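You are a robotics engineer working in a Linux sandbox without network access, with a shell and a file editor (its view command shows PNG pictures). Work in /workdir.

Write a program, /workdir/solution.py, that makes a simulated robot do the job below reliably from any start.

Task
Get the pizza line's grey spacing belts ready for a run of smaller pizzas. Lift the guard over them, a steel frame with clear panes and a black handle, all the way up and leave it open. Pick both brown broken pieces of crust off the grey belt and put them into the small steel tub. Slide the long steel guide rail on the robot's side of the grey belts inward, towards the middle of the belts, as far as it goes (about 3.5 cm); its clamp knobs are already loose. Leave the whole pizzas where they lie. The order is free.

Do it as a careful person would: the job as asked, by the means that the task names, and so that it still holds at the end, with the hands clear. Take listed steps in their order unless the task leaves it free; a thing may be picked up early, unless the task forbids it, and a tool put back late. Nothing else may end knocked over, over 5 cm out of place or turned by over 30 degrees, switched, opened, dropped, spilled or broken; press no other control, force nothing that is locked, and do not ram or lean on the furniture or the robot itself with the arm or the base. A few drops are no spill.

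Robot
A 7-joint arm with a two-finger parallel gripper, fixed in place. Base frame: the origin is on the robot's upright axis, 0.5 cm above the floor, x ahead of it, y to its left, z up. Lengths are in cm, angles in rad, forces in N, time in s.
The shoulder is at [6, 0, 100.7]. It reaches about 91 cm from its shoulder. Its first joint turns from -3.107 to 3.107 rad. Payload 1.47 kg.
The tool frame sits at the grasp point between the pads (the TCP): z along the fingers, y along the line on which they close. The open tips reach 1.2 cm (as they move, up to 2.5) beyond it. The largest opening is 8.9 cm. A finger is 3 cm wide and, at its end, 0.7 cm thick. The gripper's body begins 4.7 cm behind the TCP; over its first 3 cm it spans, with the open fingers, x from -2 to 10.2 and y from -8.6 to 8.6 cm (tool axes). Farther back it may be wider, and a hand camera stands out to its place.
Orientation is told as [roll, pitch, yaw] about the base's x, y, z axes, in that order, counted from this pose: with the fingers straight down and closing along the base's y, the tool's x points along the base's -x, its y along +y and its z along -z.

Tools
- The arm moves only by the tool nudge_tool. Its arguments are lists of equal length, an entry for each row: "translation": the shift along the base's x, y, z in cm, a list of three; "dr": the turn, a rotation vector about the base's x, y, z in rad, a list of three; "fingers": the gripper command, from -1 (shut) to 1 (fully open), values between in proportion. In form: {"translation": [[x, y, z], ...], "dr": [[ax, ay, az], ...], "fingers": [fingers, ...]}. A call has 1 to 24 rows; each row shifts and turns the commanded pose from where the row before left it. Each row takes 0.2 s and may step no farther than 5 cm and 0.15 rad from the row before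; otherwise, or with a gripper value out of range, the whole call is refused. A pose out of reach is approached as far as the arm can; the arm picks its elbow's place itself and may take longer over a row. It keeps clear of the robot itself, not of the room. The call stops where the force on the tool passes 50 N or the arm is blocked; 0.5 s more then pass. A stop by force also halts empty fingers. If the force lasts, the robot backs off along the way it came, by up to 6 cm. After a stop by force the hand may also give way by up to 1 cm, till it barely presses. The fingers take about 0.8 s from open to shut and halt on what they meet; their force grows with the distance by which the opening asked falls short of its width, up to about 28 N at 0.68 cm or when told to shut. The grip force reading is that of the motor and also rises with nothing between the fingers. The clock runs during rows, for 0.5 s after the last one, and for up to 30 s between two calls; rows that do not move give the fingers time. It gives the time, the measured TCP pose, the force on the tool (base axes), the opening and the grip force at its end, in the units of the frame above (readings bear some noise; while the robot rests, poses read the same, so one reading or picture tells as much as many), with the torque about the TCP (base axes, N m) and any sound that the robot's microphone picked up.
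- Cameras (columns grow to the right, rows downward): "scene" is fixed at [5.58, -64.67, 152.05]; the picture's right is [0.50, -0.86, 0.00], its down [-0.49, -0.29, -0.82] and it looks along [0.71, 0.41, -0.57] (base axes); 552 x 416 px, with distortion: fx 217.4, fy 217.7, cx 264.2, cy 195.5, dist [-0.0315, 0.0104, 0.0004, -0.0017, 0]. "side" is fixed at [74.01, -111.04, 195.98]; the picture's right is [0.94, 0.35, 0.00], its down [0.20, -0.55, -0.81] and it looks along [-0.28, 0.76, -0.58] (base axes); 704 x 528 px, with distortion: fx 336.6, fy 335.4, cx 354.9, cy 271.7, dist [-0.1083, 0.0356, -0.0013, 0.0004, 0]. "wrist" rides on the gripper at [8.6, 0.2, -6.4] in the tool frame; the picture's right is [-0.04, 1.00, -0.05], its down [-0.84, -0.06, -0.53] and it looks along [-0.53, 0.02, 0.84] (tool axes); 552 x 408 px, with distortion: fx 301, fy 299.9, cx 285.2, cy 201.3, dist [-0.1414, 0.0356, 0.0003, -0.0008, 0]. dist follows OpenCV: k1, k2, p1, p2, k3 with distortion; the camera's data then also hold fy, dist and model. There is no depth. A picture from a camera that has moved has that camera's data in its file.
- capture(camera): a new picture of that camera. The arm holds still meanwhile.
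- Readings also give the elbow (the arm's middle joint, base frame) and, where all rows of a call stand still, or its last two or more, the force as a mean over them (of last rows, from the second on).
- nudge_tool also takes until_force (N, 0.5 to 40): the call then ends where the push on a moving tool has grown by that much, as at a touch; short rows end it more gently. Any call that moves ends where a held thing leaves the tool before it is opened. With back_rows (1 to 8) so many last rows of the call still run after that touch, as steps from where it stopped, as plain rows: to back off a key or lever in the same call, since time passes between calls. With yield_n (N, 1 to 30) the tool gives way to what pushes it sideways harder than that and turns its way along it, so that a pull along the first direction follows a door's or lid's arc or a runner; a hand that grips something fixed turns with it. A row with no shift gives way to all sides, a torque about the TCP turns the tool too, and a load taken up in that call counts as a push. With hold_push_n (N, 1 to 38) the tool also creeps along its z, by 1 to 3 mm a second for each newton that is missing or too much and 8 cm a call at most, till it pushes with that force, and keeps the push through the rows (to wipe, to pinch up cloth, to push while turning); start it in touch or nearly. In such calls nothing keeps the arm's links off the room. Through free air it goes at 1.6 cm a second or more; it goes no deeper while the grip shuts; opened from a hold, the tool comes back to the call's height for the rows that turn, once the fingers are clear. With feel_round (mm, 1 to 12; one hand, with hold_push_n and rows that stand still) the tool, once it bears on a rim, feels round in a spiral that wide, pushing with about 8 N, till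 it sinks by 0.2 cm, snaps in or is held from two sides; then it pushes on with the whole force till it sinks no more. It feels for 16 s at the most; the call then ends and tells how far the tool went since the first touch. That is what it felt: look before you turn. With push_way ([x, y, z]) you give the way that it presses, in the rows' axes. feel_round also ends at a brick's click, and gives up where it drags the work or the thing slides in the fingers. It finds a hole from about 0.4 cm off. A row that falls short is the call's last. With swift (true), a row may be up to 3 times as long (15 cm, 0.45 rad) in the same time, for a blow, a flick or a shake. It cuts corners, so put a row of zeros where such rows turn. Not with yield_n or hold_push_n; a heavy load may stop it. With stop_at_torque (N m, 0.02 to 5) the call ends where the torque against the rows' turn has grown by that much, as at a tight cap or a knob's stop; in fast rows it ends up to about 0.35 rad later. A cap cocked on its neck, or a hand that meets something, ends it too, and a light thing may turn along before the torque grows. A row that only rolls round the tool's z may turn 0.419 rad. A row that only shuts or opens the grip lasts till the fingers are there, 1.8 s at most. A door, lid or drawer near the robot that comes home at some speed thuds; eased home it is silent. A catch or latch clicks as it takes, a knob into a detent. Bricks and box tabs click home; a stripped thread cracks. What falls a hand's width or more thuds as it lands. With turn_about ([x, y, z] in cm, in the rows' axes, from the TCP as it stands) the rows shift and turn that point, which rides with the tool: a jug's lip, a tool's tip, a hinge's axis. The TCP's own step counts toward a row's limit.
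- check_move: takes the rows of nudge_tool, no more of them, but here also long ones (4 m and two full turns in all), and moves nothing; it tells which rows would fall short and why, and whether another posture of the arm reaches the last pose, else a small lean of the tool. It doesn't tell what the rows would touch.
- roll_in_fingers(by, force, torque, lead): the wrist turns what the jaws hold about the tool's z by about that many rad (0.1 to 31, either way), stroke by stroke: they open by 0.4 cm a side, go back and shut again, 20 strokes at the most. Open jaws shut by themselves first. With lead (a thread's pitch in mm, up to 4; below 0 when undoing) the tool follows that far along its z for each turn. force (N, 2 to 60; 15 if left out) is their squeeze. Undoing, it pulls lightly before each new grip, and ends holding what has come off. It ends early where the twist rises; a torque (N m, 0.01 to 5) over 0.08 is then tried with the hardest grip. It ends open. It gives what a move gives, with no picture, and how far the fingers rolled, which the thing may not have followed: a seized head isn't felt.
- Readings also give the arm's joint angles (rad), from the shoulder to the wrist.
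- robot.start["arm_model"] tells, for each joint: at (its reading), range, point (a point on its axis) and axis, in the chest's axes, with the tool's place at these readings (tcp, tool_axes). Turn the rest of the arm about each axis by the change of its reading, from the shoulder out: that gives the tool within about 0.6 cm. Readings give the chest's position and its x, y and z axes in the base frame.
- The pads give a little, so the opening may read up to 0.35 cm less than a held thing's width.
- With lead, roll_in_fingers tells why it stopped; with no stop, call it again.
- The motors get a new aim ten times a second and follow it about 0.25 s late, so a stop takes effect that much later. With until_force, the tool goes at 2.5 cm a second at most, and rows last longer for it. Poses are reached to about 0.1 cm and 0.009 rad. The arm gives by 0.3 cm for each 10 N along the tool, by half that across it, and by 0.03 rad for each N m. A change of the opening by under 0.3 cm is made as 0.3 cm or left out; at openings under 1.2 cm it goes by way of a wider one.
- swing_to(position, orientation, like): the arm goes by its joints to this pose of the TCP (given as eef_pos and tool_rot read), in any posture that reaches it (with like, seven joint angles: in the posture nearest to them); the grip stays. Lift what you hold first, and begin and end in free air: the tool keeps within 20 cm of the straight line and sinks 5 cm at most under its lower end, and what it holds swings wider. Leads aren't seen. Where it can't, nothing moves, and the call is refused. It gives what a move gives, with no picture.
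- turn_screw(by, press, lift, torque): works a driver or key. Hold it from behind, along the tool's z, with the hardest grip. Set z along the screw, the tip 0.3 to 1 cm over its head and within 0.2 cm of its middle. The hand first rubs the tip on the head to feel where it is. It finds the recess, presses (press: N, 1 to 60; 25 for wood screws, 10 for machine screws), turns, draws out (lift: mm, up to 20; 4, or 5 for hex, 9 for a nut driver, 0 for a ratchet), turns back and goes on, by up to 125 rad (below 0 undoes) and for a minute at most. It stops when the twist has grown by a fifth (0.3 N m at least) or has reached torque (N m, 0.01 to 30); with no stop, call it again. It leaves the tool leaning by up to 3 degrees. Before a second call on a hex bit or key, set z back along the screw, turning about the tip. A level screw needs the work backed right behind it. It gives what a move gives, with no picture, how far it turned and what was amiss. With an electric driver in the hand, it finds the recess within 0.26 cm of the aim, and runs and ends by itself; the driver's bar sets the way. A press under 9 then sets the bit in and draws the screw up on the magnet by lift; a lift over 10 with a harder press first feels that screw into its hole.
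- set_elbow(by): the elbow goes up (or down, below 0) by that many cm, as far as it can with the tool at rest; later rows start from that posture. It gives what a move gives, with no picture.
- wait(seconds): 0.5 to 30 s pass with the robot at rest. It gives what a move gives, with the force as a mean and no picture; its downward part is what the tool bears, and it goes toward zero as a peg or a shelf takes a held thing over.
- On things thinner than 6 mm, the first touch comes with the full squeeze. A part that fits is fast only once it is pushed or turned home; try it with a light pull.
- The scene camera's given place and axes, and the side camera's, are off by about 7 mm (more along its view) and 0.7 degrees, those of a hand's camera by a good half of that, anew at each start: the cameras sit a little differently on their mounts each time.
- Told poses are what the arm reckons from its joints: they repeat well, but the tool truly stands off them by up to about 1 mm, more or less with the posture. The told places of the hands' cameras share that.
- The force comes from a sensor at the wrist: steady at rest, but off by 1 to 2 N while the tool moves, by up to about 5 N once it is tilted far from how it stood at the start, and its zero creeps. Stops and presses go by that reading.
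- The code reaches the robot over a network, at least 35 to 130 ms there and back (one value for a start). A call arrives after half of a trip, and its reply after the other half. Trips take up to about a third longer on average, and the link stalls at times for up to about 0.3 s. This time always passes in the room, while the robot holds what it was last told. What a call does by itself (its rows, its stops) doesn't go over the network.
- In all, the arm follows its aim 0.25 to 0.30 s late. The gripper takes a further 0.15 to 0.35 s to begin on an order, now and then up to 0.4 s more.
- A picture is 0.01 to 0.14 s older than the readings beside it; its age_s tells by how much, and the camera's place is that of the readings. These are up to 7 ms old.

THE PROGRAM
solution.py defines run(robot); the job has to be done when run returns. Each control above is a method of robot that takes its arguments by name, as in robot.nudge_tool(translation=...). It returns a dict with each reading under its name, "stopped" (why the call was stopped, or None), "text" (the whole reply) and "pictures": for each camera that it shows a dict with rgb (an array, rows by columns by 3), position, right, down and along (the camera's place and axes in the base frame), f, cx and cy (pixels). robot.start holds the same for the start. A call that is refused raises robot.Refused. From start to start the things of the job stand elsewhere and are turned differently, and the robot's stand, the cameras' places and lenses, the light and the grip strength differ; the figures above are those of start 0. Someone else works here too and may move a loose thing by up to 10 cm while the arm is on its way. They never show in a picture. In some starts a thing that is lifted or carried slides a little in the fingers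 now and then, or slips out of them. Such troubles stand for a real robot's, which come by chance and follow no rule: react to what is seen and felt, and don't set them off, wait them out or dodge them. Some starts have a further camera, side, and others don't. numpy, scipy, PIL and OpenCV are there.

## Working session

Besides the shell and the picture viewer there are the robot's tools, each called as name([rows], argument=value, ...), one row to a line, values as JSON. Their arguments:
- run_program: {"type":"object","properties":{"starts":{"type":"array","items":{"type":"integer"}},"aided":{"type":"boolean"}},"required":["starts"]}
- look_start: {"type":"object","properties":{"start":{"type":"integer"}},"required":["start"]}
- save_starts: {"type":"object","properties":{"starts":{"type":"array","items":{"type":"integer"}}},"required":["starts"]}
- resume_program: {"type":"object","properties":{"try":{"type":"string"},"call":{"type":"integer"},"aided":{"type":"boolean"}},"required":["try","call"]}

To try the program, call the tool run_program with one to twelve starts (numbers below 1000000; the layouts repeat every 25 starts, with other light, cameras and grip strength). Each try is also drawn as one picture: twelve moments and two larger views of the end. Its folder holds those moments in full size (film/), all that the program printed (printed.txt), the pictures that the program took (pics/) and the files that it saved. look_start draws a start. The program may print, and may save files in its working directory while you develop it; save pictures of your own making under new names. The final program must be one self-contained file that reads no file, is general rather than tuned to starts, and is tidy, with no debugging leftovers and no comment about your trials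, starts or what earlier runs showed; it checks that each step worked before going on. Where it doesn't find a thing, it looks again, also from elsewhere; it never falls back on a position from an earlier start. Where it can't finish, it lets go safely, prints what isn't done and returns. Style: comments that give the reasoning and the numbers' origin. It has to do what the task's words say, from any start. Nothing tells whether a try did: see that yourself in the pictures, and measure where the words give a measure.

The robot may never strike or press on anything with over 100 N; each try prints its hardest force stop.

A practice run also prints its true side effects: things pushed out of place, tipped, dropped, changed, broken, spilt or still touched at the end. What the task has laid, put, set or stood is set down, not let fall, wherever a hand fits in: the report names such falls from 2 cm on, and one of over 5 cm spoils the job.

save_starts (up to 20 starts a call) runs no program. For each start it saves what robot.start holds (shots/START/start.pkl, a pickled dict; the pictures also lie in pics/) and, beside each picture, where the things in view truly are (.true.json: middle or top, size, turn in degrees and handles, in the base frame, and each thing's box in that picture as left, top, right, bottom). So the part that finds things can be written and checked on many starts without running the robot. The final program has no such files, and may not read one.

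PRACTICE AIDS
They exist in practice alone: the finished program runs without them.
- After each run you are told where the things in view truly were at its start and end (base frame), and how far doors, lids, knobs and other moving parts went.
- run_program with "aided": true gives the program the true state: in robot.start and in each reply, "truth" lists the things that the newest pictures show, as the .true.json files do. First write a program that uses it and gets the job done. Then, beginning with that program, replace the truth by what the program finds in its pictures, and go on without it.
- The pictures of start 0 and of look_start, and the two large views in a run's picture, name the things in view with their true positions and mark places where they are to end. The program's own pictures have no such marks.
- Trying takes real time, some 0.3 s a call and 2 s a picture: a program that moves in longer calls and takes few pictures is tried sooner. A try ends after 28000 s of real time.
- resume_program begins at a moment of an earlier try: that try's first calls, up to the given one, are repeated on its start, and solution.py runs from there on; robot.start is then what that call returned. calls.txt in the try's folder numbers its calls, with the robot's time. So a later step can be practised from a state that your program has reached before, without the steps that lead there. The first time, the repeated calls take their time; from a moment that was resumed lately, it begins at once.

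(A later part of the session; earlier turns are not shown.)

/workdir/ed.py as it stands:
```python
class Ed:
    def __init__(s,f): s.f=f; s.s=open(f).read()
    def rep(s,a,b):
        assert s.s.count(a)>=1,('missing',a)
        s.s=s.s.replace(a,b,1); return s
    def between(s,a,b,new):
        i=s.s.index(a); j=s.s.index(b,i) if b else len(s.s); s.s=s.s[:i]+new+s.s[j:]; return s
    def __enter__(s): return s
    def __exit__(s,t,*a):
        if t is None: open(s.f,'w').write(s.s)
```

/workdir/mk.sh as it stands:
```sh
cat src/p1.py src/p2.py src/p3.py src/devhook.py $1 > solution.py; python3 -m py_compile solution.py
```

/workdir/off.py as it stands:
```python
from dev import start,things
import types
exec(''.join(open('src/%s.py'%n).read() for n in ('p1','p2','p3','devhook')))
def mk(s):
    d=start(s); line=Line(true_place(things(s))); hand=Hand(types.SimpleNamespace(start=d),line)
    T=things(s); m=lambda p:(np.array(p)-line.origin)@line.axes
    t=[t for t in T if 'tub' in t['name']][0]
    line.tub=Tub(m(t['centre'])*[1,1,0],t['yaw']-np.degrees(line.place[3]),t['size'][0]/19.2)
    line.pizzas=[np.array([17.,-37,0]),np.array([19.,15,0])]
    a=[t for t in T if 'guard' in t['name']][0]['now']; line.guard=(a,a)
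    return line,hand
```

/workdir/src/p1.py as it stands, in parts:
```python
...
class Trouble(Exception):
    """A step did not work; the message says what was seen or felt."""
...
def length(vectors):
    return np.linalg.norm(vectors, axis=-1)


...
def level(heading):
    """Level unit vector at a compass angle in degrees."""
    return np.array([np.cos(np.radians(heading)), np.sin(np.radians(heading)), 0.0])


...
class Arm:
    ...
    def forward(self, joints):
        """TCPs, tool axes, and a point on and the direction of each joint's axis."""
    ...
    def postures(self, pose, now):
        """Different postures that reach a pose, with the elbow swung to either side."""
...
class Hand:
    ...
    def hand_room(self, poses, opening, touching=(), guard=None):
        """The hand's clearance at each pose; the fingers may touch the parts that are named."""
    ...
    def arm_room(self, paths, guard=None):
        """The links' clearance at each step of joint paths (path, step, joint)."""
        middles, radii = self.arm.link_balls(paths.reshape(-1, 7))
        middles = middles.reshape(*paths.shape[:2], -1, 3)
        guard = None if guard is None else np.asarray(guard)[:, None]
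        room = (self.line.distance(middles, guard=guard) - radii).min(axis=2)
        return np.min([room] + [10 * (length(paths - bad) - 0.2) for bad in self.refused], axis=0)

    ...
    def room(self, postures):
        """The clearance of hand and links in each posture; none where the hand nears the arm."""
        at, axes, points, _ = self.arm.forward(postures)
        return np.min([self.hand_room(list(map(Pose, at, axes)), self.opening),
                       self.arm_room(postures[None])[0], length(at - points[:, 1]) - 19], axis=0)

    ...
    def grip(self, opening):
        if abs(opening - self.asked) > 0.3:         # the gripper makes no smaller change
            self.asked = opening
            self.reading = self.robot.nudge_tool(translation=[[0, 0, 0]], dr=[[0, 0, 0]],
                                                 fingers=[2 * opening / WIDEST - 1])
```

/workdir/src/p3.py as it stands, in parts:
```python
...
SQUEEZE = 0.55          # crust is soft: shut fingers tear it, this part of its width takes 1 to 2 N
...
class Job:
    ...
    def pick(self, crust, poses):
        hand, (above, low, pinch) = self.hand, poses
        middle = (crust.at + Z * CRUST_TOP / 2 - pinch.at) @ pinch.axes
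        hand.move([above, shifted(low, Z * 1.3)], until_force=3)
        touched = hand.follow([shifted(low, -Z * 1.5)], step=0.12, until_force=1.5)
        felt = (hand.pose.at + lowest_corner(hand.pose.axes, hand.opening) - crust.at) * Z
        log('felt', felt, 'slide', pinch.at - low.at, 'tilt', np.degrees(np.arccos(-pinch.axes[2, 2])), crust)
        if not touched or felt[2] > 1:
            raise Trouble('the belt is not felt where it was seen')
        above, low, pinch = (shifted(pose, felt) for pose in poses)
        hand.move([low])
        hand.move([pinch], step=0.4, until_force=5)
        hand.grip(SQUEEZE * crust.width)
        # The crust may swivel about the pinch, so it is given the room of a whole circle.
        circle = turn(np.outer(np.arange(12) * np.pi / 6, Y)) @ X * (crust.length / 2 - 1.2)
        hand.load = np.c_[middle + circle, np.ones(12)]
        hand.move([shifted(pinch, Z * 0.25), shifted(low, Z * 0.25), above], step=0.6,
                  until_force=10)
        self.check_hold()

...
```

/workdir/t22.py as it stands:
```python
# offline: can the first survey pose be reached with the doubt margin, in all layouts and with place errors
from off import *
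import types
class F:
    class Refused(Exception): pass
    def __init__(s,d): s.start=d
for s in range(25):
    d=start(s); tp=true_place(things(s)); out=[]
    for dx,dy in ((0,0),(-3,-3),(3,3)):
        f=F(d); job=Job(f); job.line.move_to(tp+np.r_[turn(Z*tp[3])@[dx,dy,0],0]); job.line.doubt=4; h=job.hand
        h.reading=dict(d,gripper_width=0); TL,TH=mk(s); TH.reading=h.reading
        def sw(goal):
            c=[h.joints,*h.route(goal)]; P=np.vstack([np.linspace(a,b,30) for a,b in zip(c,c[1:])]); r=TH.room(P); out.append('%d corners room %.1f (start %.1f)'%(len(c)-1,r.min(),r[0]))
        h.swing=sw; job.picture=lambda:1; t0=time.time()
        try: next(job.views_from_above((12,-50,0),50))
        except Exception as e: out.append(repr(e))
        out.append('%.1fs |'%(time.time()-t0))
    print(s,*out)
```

```bash
cd /workdir && python3 - <<'E'
from ed import Ed
with Ed('src/p1.py') as e:
    e.between('    def room(self, postures):','        trees = [[[end]]','''    def room(self, postures):
        """For each posture, the clearance of the hand, of the links, and of the hand to the arm."""
        at, axes, points, _ = self.arm.forward(postures)
        return np.c_[self.hand_room(list(map(Pose, at, axes)), self.opening),
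                     self.arm_room(postures[None])[0], length(at - points[:, 1]) - 19]

    def route(self, goal):
        """Postures to swing through: random ways grow from both ends until two of them meet."""
        ends = np.array([self.joints, goal])
        end_room = self.room(ends)
        if end_room[1].min() < 0:
            raise Trouble('no room for the arm there')

        def is_clear(first, second):        # 3 cm off everything; less only near a cramped end
            path = np.linspace(first, second, int(np.abs(second - first).max() / 0.05) + 2)
            nearness = np.maximum(1 - length(path[:, None] - ends) / 1.2, 0)
            lack = (nearness[..., None] * np.maximum(3.3 - end_room, 0)).max(axis=1)
            return (self.room(path) > 3 - lack).all()

''')
E
grep -n "trees = " src/p1.py; sh mk.sh; OMP_NUM_THREADS=1 timeout 550 python3 t22.py | sed 's/ (start 4.0)//g; s/ corners room//g'
```

```text
483:        trees = [[[end]] for end in ends]
0 TypeError('only length-1 arrays can be converted to Python scalars') 0.0s | TypeError('only length-1 arrays can be converted to Python scalars') 0.0s | TypeError('only length-1 arrays can be converted to Python scalars') 0.0s |
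1 TypeError('only length-1 arrays can be converted to Python scalars') 0.1s | TypeError('only length-1 arrays can be converted to Python scalars') 0.0s | TypeError('only length-1 arrays can be converted to Python scalars') 0.0s |
2 TypeError('only length-1 arrays can be converted to Python scalars') 0.0s | TypeError('only length-1 arrays can be converted to Python scalars') 0.0s | TypeError('only length-1 arrays can be converted to Python scalars') 0.0s |
3 TypeError('only length-1 arrays can be converted to Python scalars') 0.0s | TypeError('only length-1 arrays can be converted to Python scalars') 0.0s | TypeError('only length-1 arrays can be converted to Python scalars') 0.0s |
4 TypeError('only length-1 arrays can be converted to Python scalars') 0.0s | TypeError('only length-1 arrays can be converted to Python scalars') 0.0s | TypeError('only length-1 arrays can be converted to Python scalars') 0.0s |
5 TypeError('only length-1 arrays can be converted to Python scalars') 0.0s | TypeError('only length-1 arrays can be converted to Python scalars') 0.0s | TypeError('only length-1 arrays can be converted to Python scalars') 0.0s |
6 TypeError('only length-1 arrays can be converted to Python scalars') 0.1s | TypeError('only length-1 arrays can be converted to Python scalars') 0.1s | TypeError('only length-1 arrays can be converted to Python scalars') 0.0s |
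7 TypeError('only length-1 arrays can be converted to Python scalars') 0.0s | TypeError('only length-1 arrays can be converted to Python scalars') 0.0s | TypeError('only length-1 arrays can be converted to Python scalars') 0.0s |
8 TypeError('only length-1 arrays can be converted to Python scalars') 0.1s | TypeError('only length-1 arrays can be converted to Python scalars') 0.3s | TypeError('only length-1 arrays can be converted to Python scalars') 0.0s |
9 TypeError('only length-1 arrays can be converted to Python scalars') 0.0s | TypeError('only length-1 arrays can be converted to Python scalars') 0.0s | TypeError('only length-1 arrays can be converted to Python scalars') 0.0s |
10 TypeError('only length-1 arrays can be converted to Python scalars') 0.0s | TypeError('only length-1 arrays can be converted to Python scalars') 0.0s | TypeError('only length-1 arrays can be converted to Python scalars') 0.0s |
11 TypeError('only length-1 arrays can be converted to Python scalars') 0.0s | TypeError('only length-1 arrays can be converted to Python scalars') 0.0s | TypeError('only length-1 arrays can be converted to Python scalars') 0.0s |
12 TypeError('only length-1 arrays can be converted to Python scalars') 0.0s | TypeError('only length-1 arrays can be converted to Python scalars') 0.0s | TypeError('only length-1 arrays can be converted to Python scalars') 0.0s |
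13 TypeError('only length-1 arrays can be converted to Python scalars') 0.2s | TypeError('only length-1 arrays can be converted to Python scalars') 0.3s | TypeError('only length-1 arrays can be converted to Python scalars') 0.3s |
14 TypeError('only length-1 arrays can be converted to Python scalars') 0.1s | TypeError('only length-1 arrays can be converted to Python scalars') 0.2s | TypeError('only length-1 arrays can be converted to Python scalars') 0.1s |
15 TypeError('only length-1 arrays can be converted to Python scalars') 0.3s | TypeError('only length-1 arrays can be converted to Python scalars') 0.4s | TypeError('only length-1 arrays can be converted to Python scalars') 0.2s |
16 TypeError('only length-1 arrays can be converted to Python scalars') 0.0s | TypeError('only length-1 arrays can be converted to Python scalars') 0.1s | TypeError('only length-1 arrays can be converted to Python scalars') 0.0s |
17 TypeError('only length-1 arrays can be converted to Python scalars') 0.1s | TypeError('only length-1 arrays can be converted to Python scalars') 0.2s | TypeError('only length-1 arrays can be converted to Python scalars') 0.0s |
18 TypeError('only length-1 arrays can be converted to Python scalars') 0.0s | TypeError('only length-1 arrays can be converted to Python scalars') 0.0s | TypeError('only length-1 arrays can be converted to Python scalars') 0.0s |
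19 TypeError('only length-1 arrays can be converted to Python scalars') 0.5s | TypeError('only length-1 arrays can be converted to Python scalars') 0.9s | TypeError('only length-1 arrays can be converted to Python scalars') 0.5s |
20 TypeError('only length-1 arrays can be converted to Python scalars') 0.1s | TypeError('only length-1 arrays can be converted to Python scalars') 0.7s | TypeError('only length-1 arrays can be converted to Python scalars') 0.0s |
21 TypeError('only length-1 arrays can be converted to Python scalars') 0.1s | TypeError('only length-1 arrays can be converted to Python scalars') 0.9s | TypeError('only length-1 arrays can be converted to Python scalars') 0.0s |
22 TypeError('only length-1 arrays can be converted to Python scalars') 0.1s | TypeError('only length-1 arrays can be converted to Python scalars') 0.1s | TypeError('only length-1 arrays can be converted to Python scalars') 0.0s |
23 TypeError('only length-1 arrays can be converted to Python scalars') 0.0s | TypeError('only length-1 arrays can be converted to Python scalars') 0.2s | TypeError('only length-1 arrays can be converted to Python scalars') 0.0s |
24 TypeError('only length-1 arrays can be converted to Python scalars') 0.1s | TypeError('only length-1 arrays can be converted to Python scalars') 0.1s | TypeError('only length-1 arrays can be converted to Python scalars') 0.1s |
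```

```bash
cd /workdir && sed -i 's/r=TH.room(P);/r=TH.room(P).min(axis=1);/' t22.py && OMP_NUM_THREADS=1 timeout 550 python3 t22.py | sed 's/ (start 4.0)//g; s/ corners room//g' | cut -c1-100
```

```text
0 1 4.0 0.0s | 1 4.0 0.0s | 1 4.0 0.0s |
1 2 3.1 0.1s | 1 3.5 0.0s | 1 4.0 0.0s |
2 1 4.0 0.0s | 1 3.4 0.0s | 1 4.0 0.0s |
3 1 4.0 0.0s | 1 4.0 0.0s | 1 4.0 0.0s |
4 1 4.0 0.0s | 1 4.0 0.0s | 1 4.0 0.0s |
5 1 4.0 0.0s | 1 4.0 0.0s | 1 4.0 0.0s |
6 2 4.0 0.1s | 2 4.0 0.1s | 1 4.0 0.0s |
7 1 4.0 0.0s | 1 3.2 0.0s | 1 4.0 0.0s |
8 2 4.0 0.1s | 3 4.0 0.3s | 1 4.0 0.0s |
9 1 4.0 0.0s | 1 3.5 0.0s | 1 4.0 0.0s |
10 1 4.0 0.0s | 1 4.0 0.0s | 1 4.0 0.0s |
11 1 3.6 0.0s | 1 3.7 0.0s | 1 4.0 0.0s |
12 1 3.9 0.0s | 1 3.5 0.0s | 1 3.5 0.0s |
13 2 4.0 0.2s | 3 3.3 0.2s | 2 4.0 0.2s |
14 2 4.0 0.1s | 2 4.0 0.2s | 2 4.0 0.1s |
15 3 4.0 0.3s | 3 3.5 0.4s | 2 4.0 0.2s |
16 1 4.0 0.0s | 2 3.3 0.1s | 1 4.0 0.0s |
17 2 4.0 0.1s | 2 4.0 0.2s | 1 4.0 0.0s |
18 1 4.0 0.0s | 1 4.0 0.0s | 1 4.0 0.0s |
19 3 3.6 0.5s | 5 3.3 1.0s | 4 3.2 0.5s |
20 2 3.5 0.1s | 3 3.0 0.7s | 1 3.7 0.0s |
21 3 3.5 0.1s | 4 3.4 0.9s | 1 3.6 0.0s |
22 2 4.0 0.1s | 2 3.7 0.1s | 1 4.0 0.0s |
23 1 3.3 0.0s | 2 3.6 0.2s | 1 4.0 0.0s |
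24 3 3.6 0.1s | 3 4.0 0.1s | 2 4.0 0.1s |
```

run_program(starts=[38,44,18,0], aided=true)

```text
start 38: the program ran to its end; ended at 204 s after 95 calls; force stops 0; side effects: none; picture: runs/017_start38/film.png
truly, at the start (base frame, cm): guard lid middle [106.7, 11.5, 115.1], turned to -0.0 degrees (shut 0.0, open 52.0); piece of crust middle [70.0, -28.8, 90.4]; scrap tub middle [33.0, -72.8, 93.6], turned 44.0 degrees; piece of crust middle [76.8, -37.6, 90.3]; aisle side guide rail middle [90.9, 10.8, 96.5], slid to 0.0 (shut 0.0, open 3.5)
truly, at the end (base frame, cm): guard lid middle [114.2, 4.5, 158.5], turned to 52.0 degrees (shut 0.0, open 52.0); piece of crust middle [32.7, -77.8, 90.8]; scrap tub middle [33.0, -72.8, 93.6], turned 44.0 degrees; piece of crust middle [31.4, -72.3, 90.8]; aisle side guide rail middle [93.5, 8.5, 96.5], slid to 3.5 (shut 0.0, open 3.5)
truly, parts that move: guard lid turns from 0 (shut) to 52 (open) degrees: -0 at the start, -0 to 52 on the way, 52 at the end; aisle side guide rail slides from 0 (shut) to 35 (open) mm: 0 at the start, 0 to 35 on the way, 35 at the end; aisle side entry clamp knob turns from 0 (shut) to 180 (open) degrees: 180 at the start, 180 to 180 on the way, 180 at the end; first air knob turns from 0 (shut) to 270 (open) degrees: 180 at the start, 180 to 180 on the way, 180 at the end; second air knob turns from 0 (shut) to 270 (open) degrees: 180 at the start, 180 to 180 on the way, 180 at the end; cabinet side entry clamp knob turns from 0 (shut) to 180 (open) degrees: 0 at the start, 0 to 0 on the way, 0 at the end; crumb drawer slides from 0 (shut) to 740 (open) mm: 0 at the start, 0 to 0 on the way, 0 at the end
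cpu 17 t 204.1 calls 95
place error [ 0.02 -0.25  0.21] 0.28

start 44: the program ran to its end; ended at 220 s after 108 calls; force stops 0; side effects: none; picture: runs/017_start44/film.png
truly, at the start (base frame, cm): guard lid middle [92.3, 12.0, 115.3], turned to -0.0 degrees (shut 0.0, open 52.0); piece of crust middle [56.2, -28.7, 90.6]; scrap tub middle [14.8, -64.0, 93.8], turned 59.0 degrees; piece of crust middle [63.0, -37.4, 90.5]; aisle side guide rail middle [76.5, 11.2, 96.8], slid to 0.0 (shut 0.0, open 3.5); aisle side entry clamp knob middle [54.9, -12.1, 106.7], turned to 180.0 degrees (shut 0.0, open 180.0)
truly, at the end (base frame, cm): guard lid middle [99.9, 5.2, 158.7], turned to 52.0 degrees (shut 0.0, open 52.0); piece of crust middle [16.0, -66.4, 91.0]; scrap tub middle [14.8, -64.0, 93.8], turned 59.0 degrees; piece of crust middle [12.9, -62.9, 91.3]; aisle side guide rail middle [79.1, 8.8, 96.8], slid to 3.5 (shut 0.0, open 3.5)
truly, parts that move: guard lid turns from 0 (shut) to 52 (open) degrees: -0 at the start, -0 to 52 on the way, 52 at the end; aisle side guide rail slides from 0 (shut) to 35 (open) mm: 0 at the start, 0 to 35 on the way, 35 at the end; aisle side entry clamp knob turns from 0 (shut) to 180 (open) degrees: 180 at the start, 180 to 180 on the way, 180 at the end; first air knob turns from 0 (shut) to 270 (open) degrees: 180 at the start, 180 to 180 on the way, 180 at the end; second air knob turns from 0 (shut) to 270 (open) degrees: 180 at the start, 180 to 180 on the way, 180 at the end; cabinet side entry clamp knob turns from 0 (shut) to 180 (open) degrees: 0 at the start, 0 to 0 on the way, 0 at the end; crumb drawer slides from 0 (shut) to 740 (open) mm: 0 at the start, 0 to 0 on the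 way, 0 at the end
cpu 19 t 219.6 calls 108
place error [ 0.05  0.11 -0.24] -0.04

start 18: the program ran to its end; ended at 203 s after 102 calls; force stops 0; side effects: none; picture: runs/017_start18/film.png
truly, at the start (base frame, cm): guard lid middle [62.2, 98.8, 120.3], turned to 6.7 degrees (shut 0.0, open 52.0); piece of crust middle [67.4, 44.5, 89.6]; scrap tub middle [69.1, -10.7, 93.0], turned 32.0 degrees; piece of crust middle [78.5, 43.4, 89.6]; aisle side guide rail middle [52.9, 86.9, 95.8], slid to 0.0 (shut 0.0, open 3.5)
truly, at the end (base frame, cm): guard lid middle [73.4, 99.6, 157.8], turned to 52.0 degrees (shut 0.0, open 52.0); piece of crust middle [68.5, -11.7, 90.1]; scrap tub middle [69.1, -10.7, 93.0], turned 32.0 degrees; piece of crust middle [72.5, -10.3, 90.0]; aisle side guide rail middle [56.4, 87.1, 95.8], slid to 3.5 (shut 0.0, open 3.5)
truly, parts that move: guard lid turns from 0 (shut) to 52 (open) degrees: 6.7 at the start, 6.7 to 52 on the way, 52 at the end; aisle side guide rail slides from 0 (shut) to 35 (open) mm: 0 at the start, 0 to 35 on the way, 35 at the end; aisle side entry clamp knob turns from 0 (shut) to 180 (open) degrees: 180 at the start, 180 to 180 on the way, 180 at the end; first air knob turns from 0 (shut) to 270 (open) degrees: 180 at the start, 180 to 180 on the way, 180 at the end; second air knob turns from 0 (shut) to 270 (open) degrees: 180 at the start, 180 to 180 on the way, 180 at the end; cabinet side entry clamp knob turns from 0 (shut) to 180 (open) degrees: 0 at the start, 0 to 0 on the way, 0 at the end; crumb drawer slides from 0 (shut) to 740 (open) mm: 0 at the start, 0 to 0 on the way, 0 at the end
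cpu 16 t 202.9 calls 102
place error [-0.1  -0.04 -0.28] 0.04

start 0: the program ran to its end; ended at 232 s after 113 calls; force stops 0; side effects: none; picture: runs/017_start0/film.png
truly, at the start (base frame, cm): guard lid middle [118.7, 14.4, 120.4], turned to 6.3 degrees (shut 0.0, open 52.0); piece of crust middle [81.9, -25.8, 90.1]; scrap tub middle [46.6, -68.0, 93.5], turned -46.0 degrees; piece of crust middle [88.5, -34.7, 90.1]; aisle side guide rail middle [103.6, 13.4, 96.3], slid to 0.0 (shut 0.0, open 3.5)
truly, at the end (base frame, cm): guard lid middle [126.8, 6.7, 158.2], turned to 52.0 degrees (shut 0.0, open 52.0); piece of crust middle [47.5, -72.4, 90.5]; scrap tub middle [46.6, -68.0, 93.5], turned -46.0 degrees; piece of crust middle [47.0, -67.6, 90.7]; aisle side guide rail middle [106.1, 11.0, 96.3], slid to 3.5 (shut 0.0, open 3.5)
truly, parts that move: guard lid turns from 0 (shut) to 52 (open) degrees: 6.3 at the start, 6.3 to 52 on the way, 52 at the end; aisle side guide rail slides from 0 (shut) to 35 (open) mm: 0 at the start, 0 to 35 on the way, 35 at the end; aisle side entry clamp knob turns from 0 (shut) to 180 (open) degrees: 180 at the start, 180 to 180 on the way, 180 at the end; first air knob turns from 0 (shut) to 270 (open) degrees: 180 at the start, 180 to 180 on the way, 180 at the end; second air knob turns from 0 (shut) to 270 (open) degrees: 180 at the start, 180 to 180 on the way, 180 at the end; cabinet side entry clamp knob turns from 0 (shut) to 180 (open) degrees: 0 at the start, 0 to 0 on the way, 0 at the end
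Trying again: the crust is not between the fingers.
cpu 22 t 231.6 calls 113
place error [-0.3   0.48 -0.21] 0.53
```

```bash
cd /workdir && grep -v swing_to runs/017_start0/spy.txt | sed 's/ q\[.*\]//' | cut -c1-210 | sed -n 18,110p
```

```text
23 nudge_tool {'until_force': 25} t52 p[-25.87   3.95  71.58] F[ 0.8 -0.7  2. ] w2.66 g1
      TRUTH [48.3, 0.0, [12.2, -10.9, 0.6], [23.1, -12.7, 0.6], [16.0, -65.8, 4.0]]
24 nudge_tool  t53 p[-34.26  -1.47  70.68] F[ 0.3 -0.1  0.1] w2.63 g0
      TRUTH [52.0, 0.0, [12.2, -10.9, 0.6], [23.1, -12.7, 0.6], [16.0, -65.8, 4.0]]
27 capture {'camera': 'wrist'} guard cpu5
31 capture {'camera': 'wrist'} crusts cpu6
34 nudge_tool  t68 p[  8.51 -10.83   8.22] F[ 0.1  0.1 -0.1] w5.65 g0
35 capture {'camera': 'wrist'} close cpu7
36 nudge_tool {'until_force': 3} t71 p[ 10.08 -10.98   4.03] F[0.  0.1 0. ] w5.65 g0
37 nudge_tool {'until_force': 1.5} t74 p[ 10.1  -10.94   2.65] F[-0.1 -0.2  0.5] w5.65 g0 STOP stopped in row 14: the force on the tool changed by as much as was asked; the commanded po
      felt [-0.   -0.    0.29] slide [1.99 0.2  0.  ] tilt 29.999999999999993 Crust(at=array([ 12.32, -11.31,   0.  ]), heading=np.float64(-175.8438304093908), length=np.float64(6.746492136533051), width=np.flo
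38 nudge_tool  t75 p[ 10.15 -10.95   3.01] F[-0.5 -0.2 -0.4] w5.65 g0
39 nudge_tool {'until_force': 5} t77 p[ 12.07 -10.71   3.  ] F[-0.2  0.2 -0.2] w5.65 g0
40 nudge_tool  t80 p[ 12.06 -10.7    3.01] F[-0.2  0.4  0.1] w1.55 g0
      TRUTH [52.0, 0.0, [12.2, -11.1, 0.6], [23.1, -12.7, 0.6], [16.0, -65.8, 4.0]]
41 nudge_tool {'until_force': 10} t84 p[  8.63 -11.13   8.6 ] F[ 0.2  0.2 -0.2] w1.55 g1
      TRUTH [52.0, 0.0, [8.8, -11.6, 5.9], [23.1, -12.7, 0.6], [16.0, -65.8, 4.0]]
42 capture {'camera': 'wrist'} held cpu7
      drop 0.06666666666666667 [ 2.31 -1.64  3.28] 36.00000000000001 4.0
      carry 0.2375
43 nudge_tool  t92 p[ 11.6  -44.16  14.23] F[ 0.4  0.2 -0.3] w1.55 g0
      TRUTH [52.0, 0.0, [12.5, -45.0, 11.7], [23.1, -12.7, 0.6], [16.0, -65.8, 4.0]]
44 nudge_tool  t95 p[ 16.18 -64.96  14.29] F[ 0.2  0.5 -0.1] w1.55 g0
      TRUTH [52.0, 0.0, [16.3, -65.5, 11.5], [23.1, -12.7, 0.6], [16.0, -65.8, 4.0]]
45 capture {'camera': 'wrist'}
      TRUTH [52.0, 0.0, [16.3, -65.5, 11.4], [23.1, -12.7, 0.6], [16.0, -65.8, 4.0]] overtub cpu9
46 nudge_tool {'until_force': 3} t102 p[ 18.67 -67.21   4.54] F[ 0.1  0.4 -0.6] w1.55 g0
      TRUTH [52.0, 0.0, [18.7, -67.8, 1.7], [23.1, -12.7, 0.6], [16.0, -65.8, 4.0]]
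47 nudge_tool {'until_force': 1.5} t104 p[ 18.61 -67.27   3.3 ] F[-0.  -0.1  0.8] w1.55 g0 STOP stopped in row 10: the force on the tool changed by as much as was asked; the commanded po
      TRUTH [52.0, 0.0, [18.6, -67.8, 1.0], [23.1, -12.7, 0.6], [16.0, -65.8, 4.0]]
      let go [ 0.05 -0.01  0.23] 1.55
48 capture {'camera': 'wrist'} overtub cpu9
49 nudge_tool  t106 p[ 18.61 -67.27   3.3 ] F[-0.  -0.1  0.1] w3.74 g0
50 nudge_tool  t109 p[ 16.1  -65.54  14.23] F[-0.1 -0.2 -1.1] w3.74 g0
53 capture {'camera': 'wrist'} tubcheck cpu9
55 capture {'camera': 'wrist'} crusts cpu10
58 nudge_tool  t120 p[ 16.32 -13.71   7.84] F[ 0.1 -0.  -0.2] w6.37 g0
59 capture {'camera': 'wrist'} close cpu12
60 nudge_tool {'until_force': 3} t123 p[ 18.08 -13.78   3.59] F[ 0.1 -0.3 -0.1] w6.37 g0
61 nudge_tool {'until_force': 1.5} t126 p[ 18.04 -13.77   2.33] F[0.2 0.2 0.8] w6.37 g0 STOP stopped in row 14: the force on the tool changed by as much as was asked; the commanded po
      felt [-0.   -0.    0.31] slide [3.42 0.75 0.  ] tilt 63.000000000000014 Crust(at=array([ 23.48, -13.25,   0.  ]), heading=np.float64(-154.92723153228852), length=np.float64(4.957568871915621), width=np.fl
62 nudge_tool  t127 p[ 18.05 -13.75   2.61] F[ 0.   0.1 -0.1] w6.37 g0
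63 nudge_tool {'until_force': 5} t130 p[ 21.48 -13.01   2.65] F[-0.1  0.2 -0.1] w6.37 g0
64 nudge_tool  t132 p[ 21.46 -12.98   2.67] F[-0.1  0.2  0.2] w1.66 g1
      TRUTH [52.0, 0.0, [18.6, -67.8, 1.0], [23.2, -12.7, 0.6], [16.0, -65.8, 4.0]]
65 nudge_tool {'until_force': 10} t136 p[ 16.55 -14.09   8.1 ] F[-0.1  0.1  0. ] w1.58 g0
      TRUTH [52.0, 0.0, [18.6, -67.8, 1.0], [18.3, -13.9, 5.6], [16.0, -65.8, 4.0]]
66 capture {'camera': 'wrist'} held cpu12
      drop 1.0866957398255608 [-0.77 -1.3   4.48] 30.000000000000018 4.0
      carry 0.2375
67 nudge_tool  t144 p[ 11.87 -50.04  14.22] F[-0.1  0.   0. ] w1.58 g0
      TRUTH [52.0, 0.0, [18.6, -67.8, 1.0], [11.8, -22.8, 1.0], [16.0, -65.8, 4.0]]
68 nudge_tool  t146 p[ 13.41 -65.24  14.25] F[-0.4  0.3 -0.3] w1.58 g0
69 capture {'camera': 'wrist'} overtub cpu14
72 capture {'camera': 'wrist'} tubcheck cpu14
75 capture {'camera': 'wrist'} crusts cpu15
78 nudge_tool  t161 p[  9.57 -19.72   8.04] F[-0.1  0.3 -0.2] w8.86 g0
79 capture {'camera': 'wrist'} close cpu18
80 nudge_tool {'until_force': 3} t164 p[ 10.68 -20.98   3.84] F[-0.4 -0.1 -0.1] w8.89 g0
81 nudge_tool {'until_force': 1.5} t168 p[ 10.65 -20.95   1.94] F[-0.8 -0.3  0.8] w8.89 g0 STOP stopped in row 18: the force on the tool changed by as much as was asked; the commanded po
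      felt [-0.    0.    0.24] slide [0. 0. 0.] tilt 46.0 Crust(at=array([ 12.02, -22.76,   0.  ]), heading=np.float64(-158.23029426775702), length=np.float64(4.926368234692001), width=np.float64(1.624407955814
82 nudge_tool  t169 p[ 10.72 -21.02   2.71] F[-0.4  0.1 -0.2] w8.89 g0
83 nudge_tool {'until_force': 5} t170 p[ 10.73 -21.01   2.72] F[-0.4  0.1 -0.1] w8.89 g0
84 nudge_tool  t171 p[ 10.7  -21.     2.79] F[-0.9 -0.1  2. ] w0.86 g1
      TRUTH [52.0, 0.0, [18.6, -67.8, 1.0], [12.8, -22.1, 0.7], [16.0, -65.8, 4.0]]
85 nudge_tool {'until_force': 10} t175 p[  9.65 -20.     8.24] F[-0.5  0.2 -0.4] w0.83 g0
      TRUTH [52.0, 0.0, [18.6, -67.8, 1.0], [11.8, -20.9, 5.3], [16.0, -65.8, 4.0]]
86 capture {'camera': 'wrist'} held cpu18
      drop 0.8083742247657484 [-1.79 -0.57  4.55] 24.00000000000002 4.0
      carry 0.2375
87 nudge_tool  t182 p[ 12.25 -57.26  14.32] F[-0.3  0.5 -0.2] w0.83 g0
      TRUTH [52.0, 0.0, [18.6, -67.8, 1.0], [13.6, -57.3, 10.8], [16.0, -65.8, 4.0]]
88 nudge_tool  t184 p[ 12.82 -64.74  14.34] F[-0.4  0.  -0.1] w0.83 g1
      TRUTH [52.0, 0.0, [18.6, -67.8, 1.0], [13.9, -64.6, 10.7], [16.0, -65.8, 4.0]]
89 capture {'camera': 'wrist'} overtub cpu20
90 nudge_tool {'until_force': 3} t189 p[ 14.23 -66.07   5.85] F[-0.6 -0.1  0. ] w0.83 g0
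      TRUTH [52.0, 0.0, [19.3, -68.3, 1.0], [15.5, -65.9, 2.6], [16.0, -65.8, 4.0]]
91 nudge_tool {'until_force': 1.5} t192 p[ 14.21 -66.04   3.65] F[-0.6 -0.1  0.7] w0.83 g0
      TRUTH [52.0, 0.0, [19.6, -68.3, 1.0], [15.6, -65.9, 1.1], [16.0, -65.8, 4.0]]
      let go [ 0.01  0.08 -0.69] 0.83
92 capture {'camera': 'wrist'} overtub cpu21
93 nudge_tool  t194 p[ 14.2  -66.03   3.55] F[-0.4 -0.3  0.6] w2.56 g0
      TRUTH [52.0, 0.0, [19.7, -68.3, 1.0], [16.2, -65.2, 1.1], [16.0, -65.8, 4.0]]
94 nudge_tool  t196 p[ 12.56 -64.86  14.24] F[-0.4 -0.1 -0.7] w2.56 g0
      TRUTH [52.0, 0.0, [19.7, -68.3, 1.0], [16.0, -65.2, 1.2], [16.0, -65.8, 4.0]]
97 capture {'camera': 'wrist'} tubcheck cpu21
99 capture {'camera': 'wrist'} crusts cpu21
100 nudge_tool  t203 p[ -0.51 -16.72  20.78] F[-0.5 -0.2 -0.2] w0.00 g23
103 nudge_tool {'until_force': 4} t209 p[ -6.19 -12.54   4.39] F[-0.4  0.1 -0.1] w0.00 g22
104 nudge_tool {'until_force': 2} t214 p[ -3.54 -12.49   4.37] F[-0.7 -0.4 -0.4] w0.00 g23 STOP stopped in row 20: the force on the tool changed by as much as was asked; the commanded po
105 nudge_tool {'until_force': 16} t219 p[ -0.22 -12.39   4.3 ] F[-6.8 -1.6 -0.5] w0.00 g23
      TRUTH [52.0, 3.27, [19.7, -68.3, 1.0], [16.0, -65.2, 1.2], [16.0, -65.8, 4.0]]
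106 nudge_tool {'until_force': 16} t221 p[  0.03 -12.27   4.23] F[-2.8  0.5 -0.9] w0.00 g22 STOP stopped in row 8: the force on the tool changed by as much as was asked; the commanded pos
```

```bash
cd /workdir && cat vw.py vis.py; python3 vw.py all 16 4 runs/017_start0
```

```text
import pickle,sys,cv2,numpy as np,glob
def load(run):
    V=pickle.load(open(run+'/views.pkl','rb'))
    for v in V: v['picture']['rgb']=cv2.imdecode(v['picture']['rgb'],1); v['run']=run.split('/')[-1]
    return V
def sheet(ims,cols,out,scale=1):
    h=max(i.shape[0] for i in ims);w=max(i.shape[1] for i in ims)
    S=np.zeros((h*-(-len(ims)//cols),w*cols,3),'u1')
    for k,i in enumerate(ims): S[k//cols*h:k//cols*h+i.shape[0],k%cols*w:k%cols*w+i.shape[1]]=i
    cv2.imwrite(out,cv2.resize(S[...,::-1],None,fx=scale,fy=scale,interpolation=cv2.INTER_AREA if scale<1 else cv2.INTER_CUBIC))
def tag(im,t): im=np.ascontiguousarray(im).copy(); cv2.putText(im,t,(4,18),0,.6,(0,0,0),4); cv2.putText(im,t,(4,18),0,.6,(255,255,0),1); return im
if __name__=='__main__':
    labels=sys.argv[1].split(','); n=int(sys.argv[2]); cols=int(sys.argv[3]); ims=[]
    for r in sys.argv[4:]:
        ims+=[tag(v['picture']['rgb'],'%s %s %d'%(v['run'],v['label'],v['n'])) for v in load(r) if labels==['all'] or v['label'] in labels][:n]
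    sheet(ims,cols,'tmp/z.png',min(1,3/cols))
from dev import start,things
import types,glob,json
from vw import *
exec(''.join(open('src/%s.py'%n).read() for n in ('p1','p2','devhook')))
RUNS=sorted(r for r in glob.glob('runs/*') if r>='runs/013' and glob.glob(r+'/views.pkl'))
LE={}
def lens(run):
    if run not in LE:
        V=load('runs/'+run); c=[v for v in V if v['reading']['gripper_width']>4.5 and v['camera']=='wrist']
        E=[find_lens_error(View(v['picture'],Line([0,0,0,0]),v['reading'])) for v in c[:1]]
        s=int(run.split('start')[1])
        if s<25: d=start(s); E=[find_lens_error(View(d['pictures']['wrist'],Line([0,0,0,0]),d))]
        LE[run]=E[0]
    return LE[run]
def mkview(v,line=None,err=None):
    line=line or Line(v['place']); w=View(v['picture'],line,v['reading'],lens(v['run']) if err is None else err); w.picture=v['picture']; return w
def perr(p,true,at=(10,-20,0)):
    A,B=Line(p),Line(true); return np.r_[(A.origin+A.axes@at-B.origin)@B.axes-at,np.degrees((p[3]-true[3]+np.pi)%(2*np.pi)-np.pi)]
def get(v,n): return [t for t in v['truth'] if n in t['name']]
def show(view,mask=None,col=(255,0,255)):
    im=view.picture['rgb'].copy()
    e=view.free.astype(bool)^ndimage.binary_erosion(view.free); im[e]=(0,255,0)
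    if mask is not None: im[mask]=col
    return im
```

```bash
cd /workdir && python3 vw.py crusts,close,held,overtub,tubcheck 20 5 runs/017_start0
```

```text
(no output)
```

View /workdir/tmp/z.png

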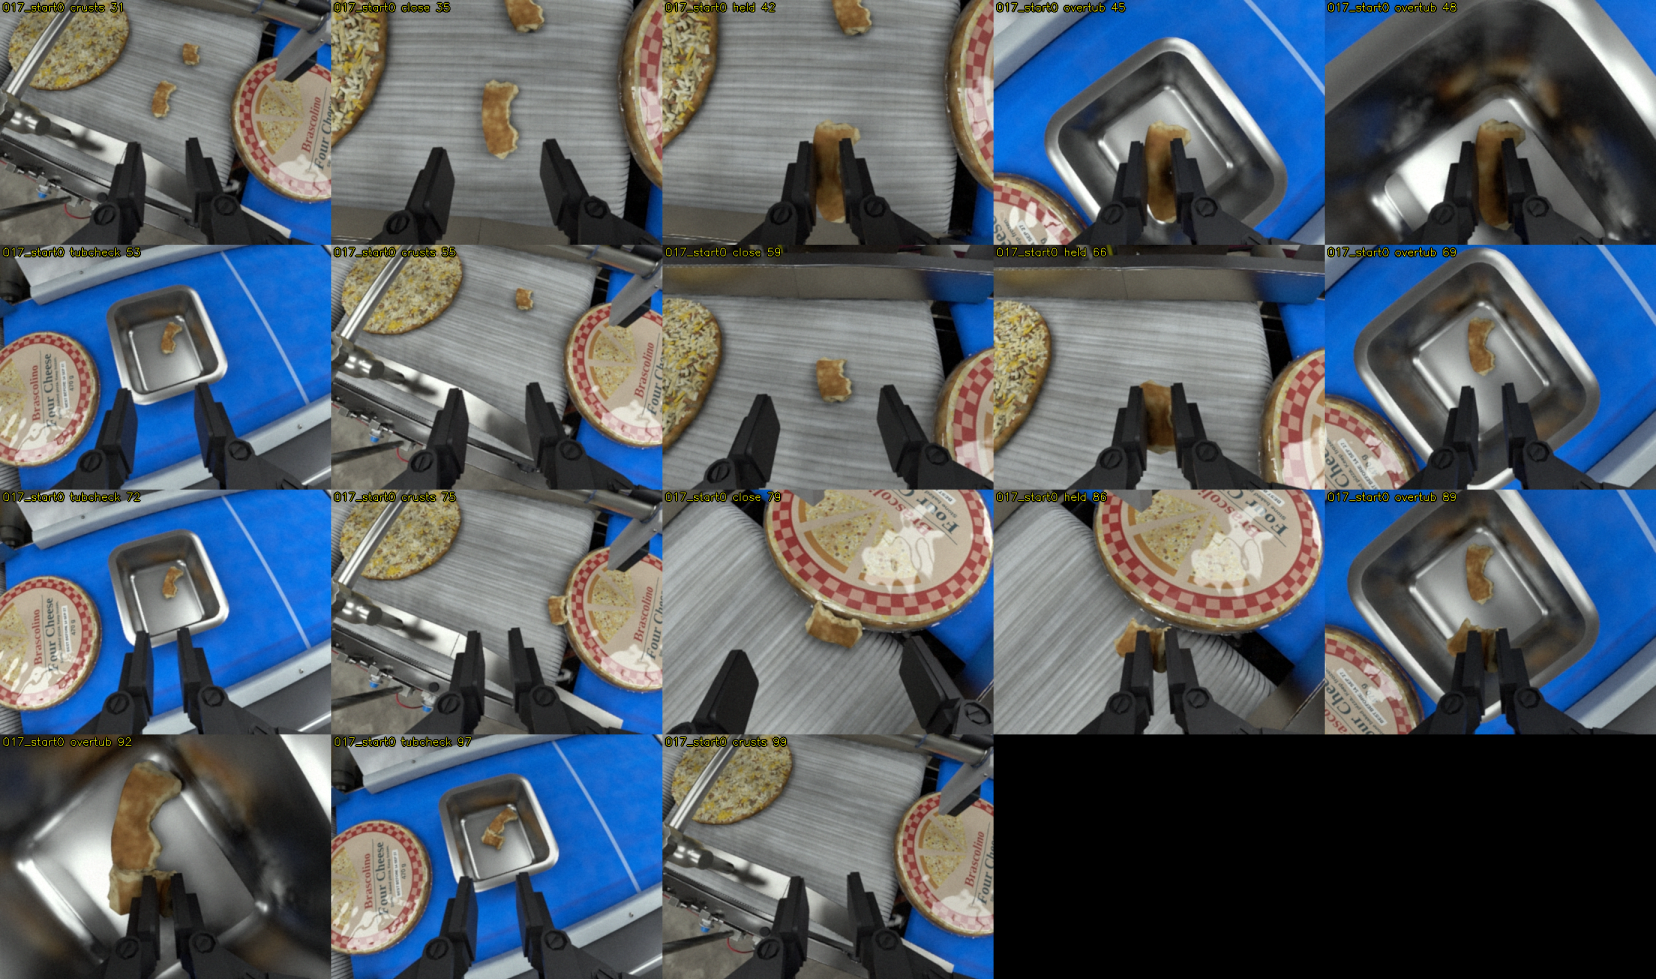

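```bash
cd /workdir && python3 - <<'E'
from ed import Ed
with Ed('src/p3.py') as e:
    e.rep("        hand.grip(SQUEEZE * crust.width)\n","        endwise = abs(pinch.axes[:, 1] @ level(crust.heading)) > 0.7\n        hand.grip(SQUEEZE * (crust.length if endwise else crust.width))\n")
E
sh mk.sh
```

```text
(no output)
```

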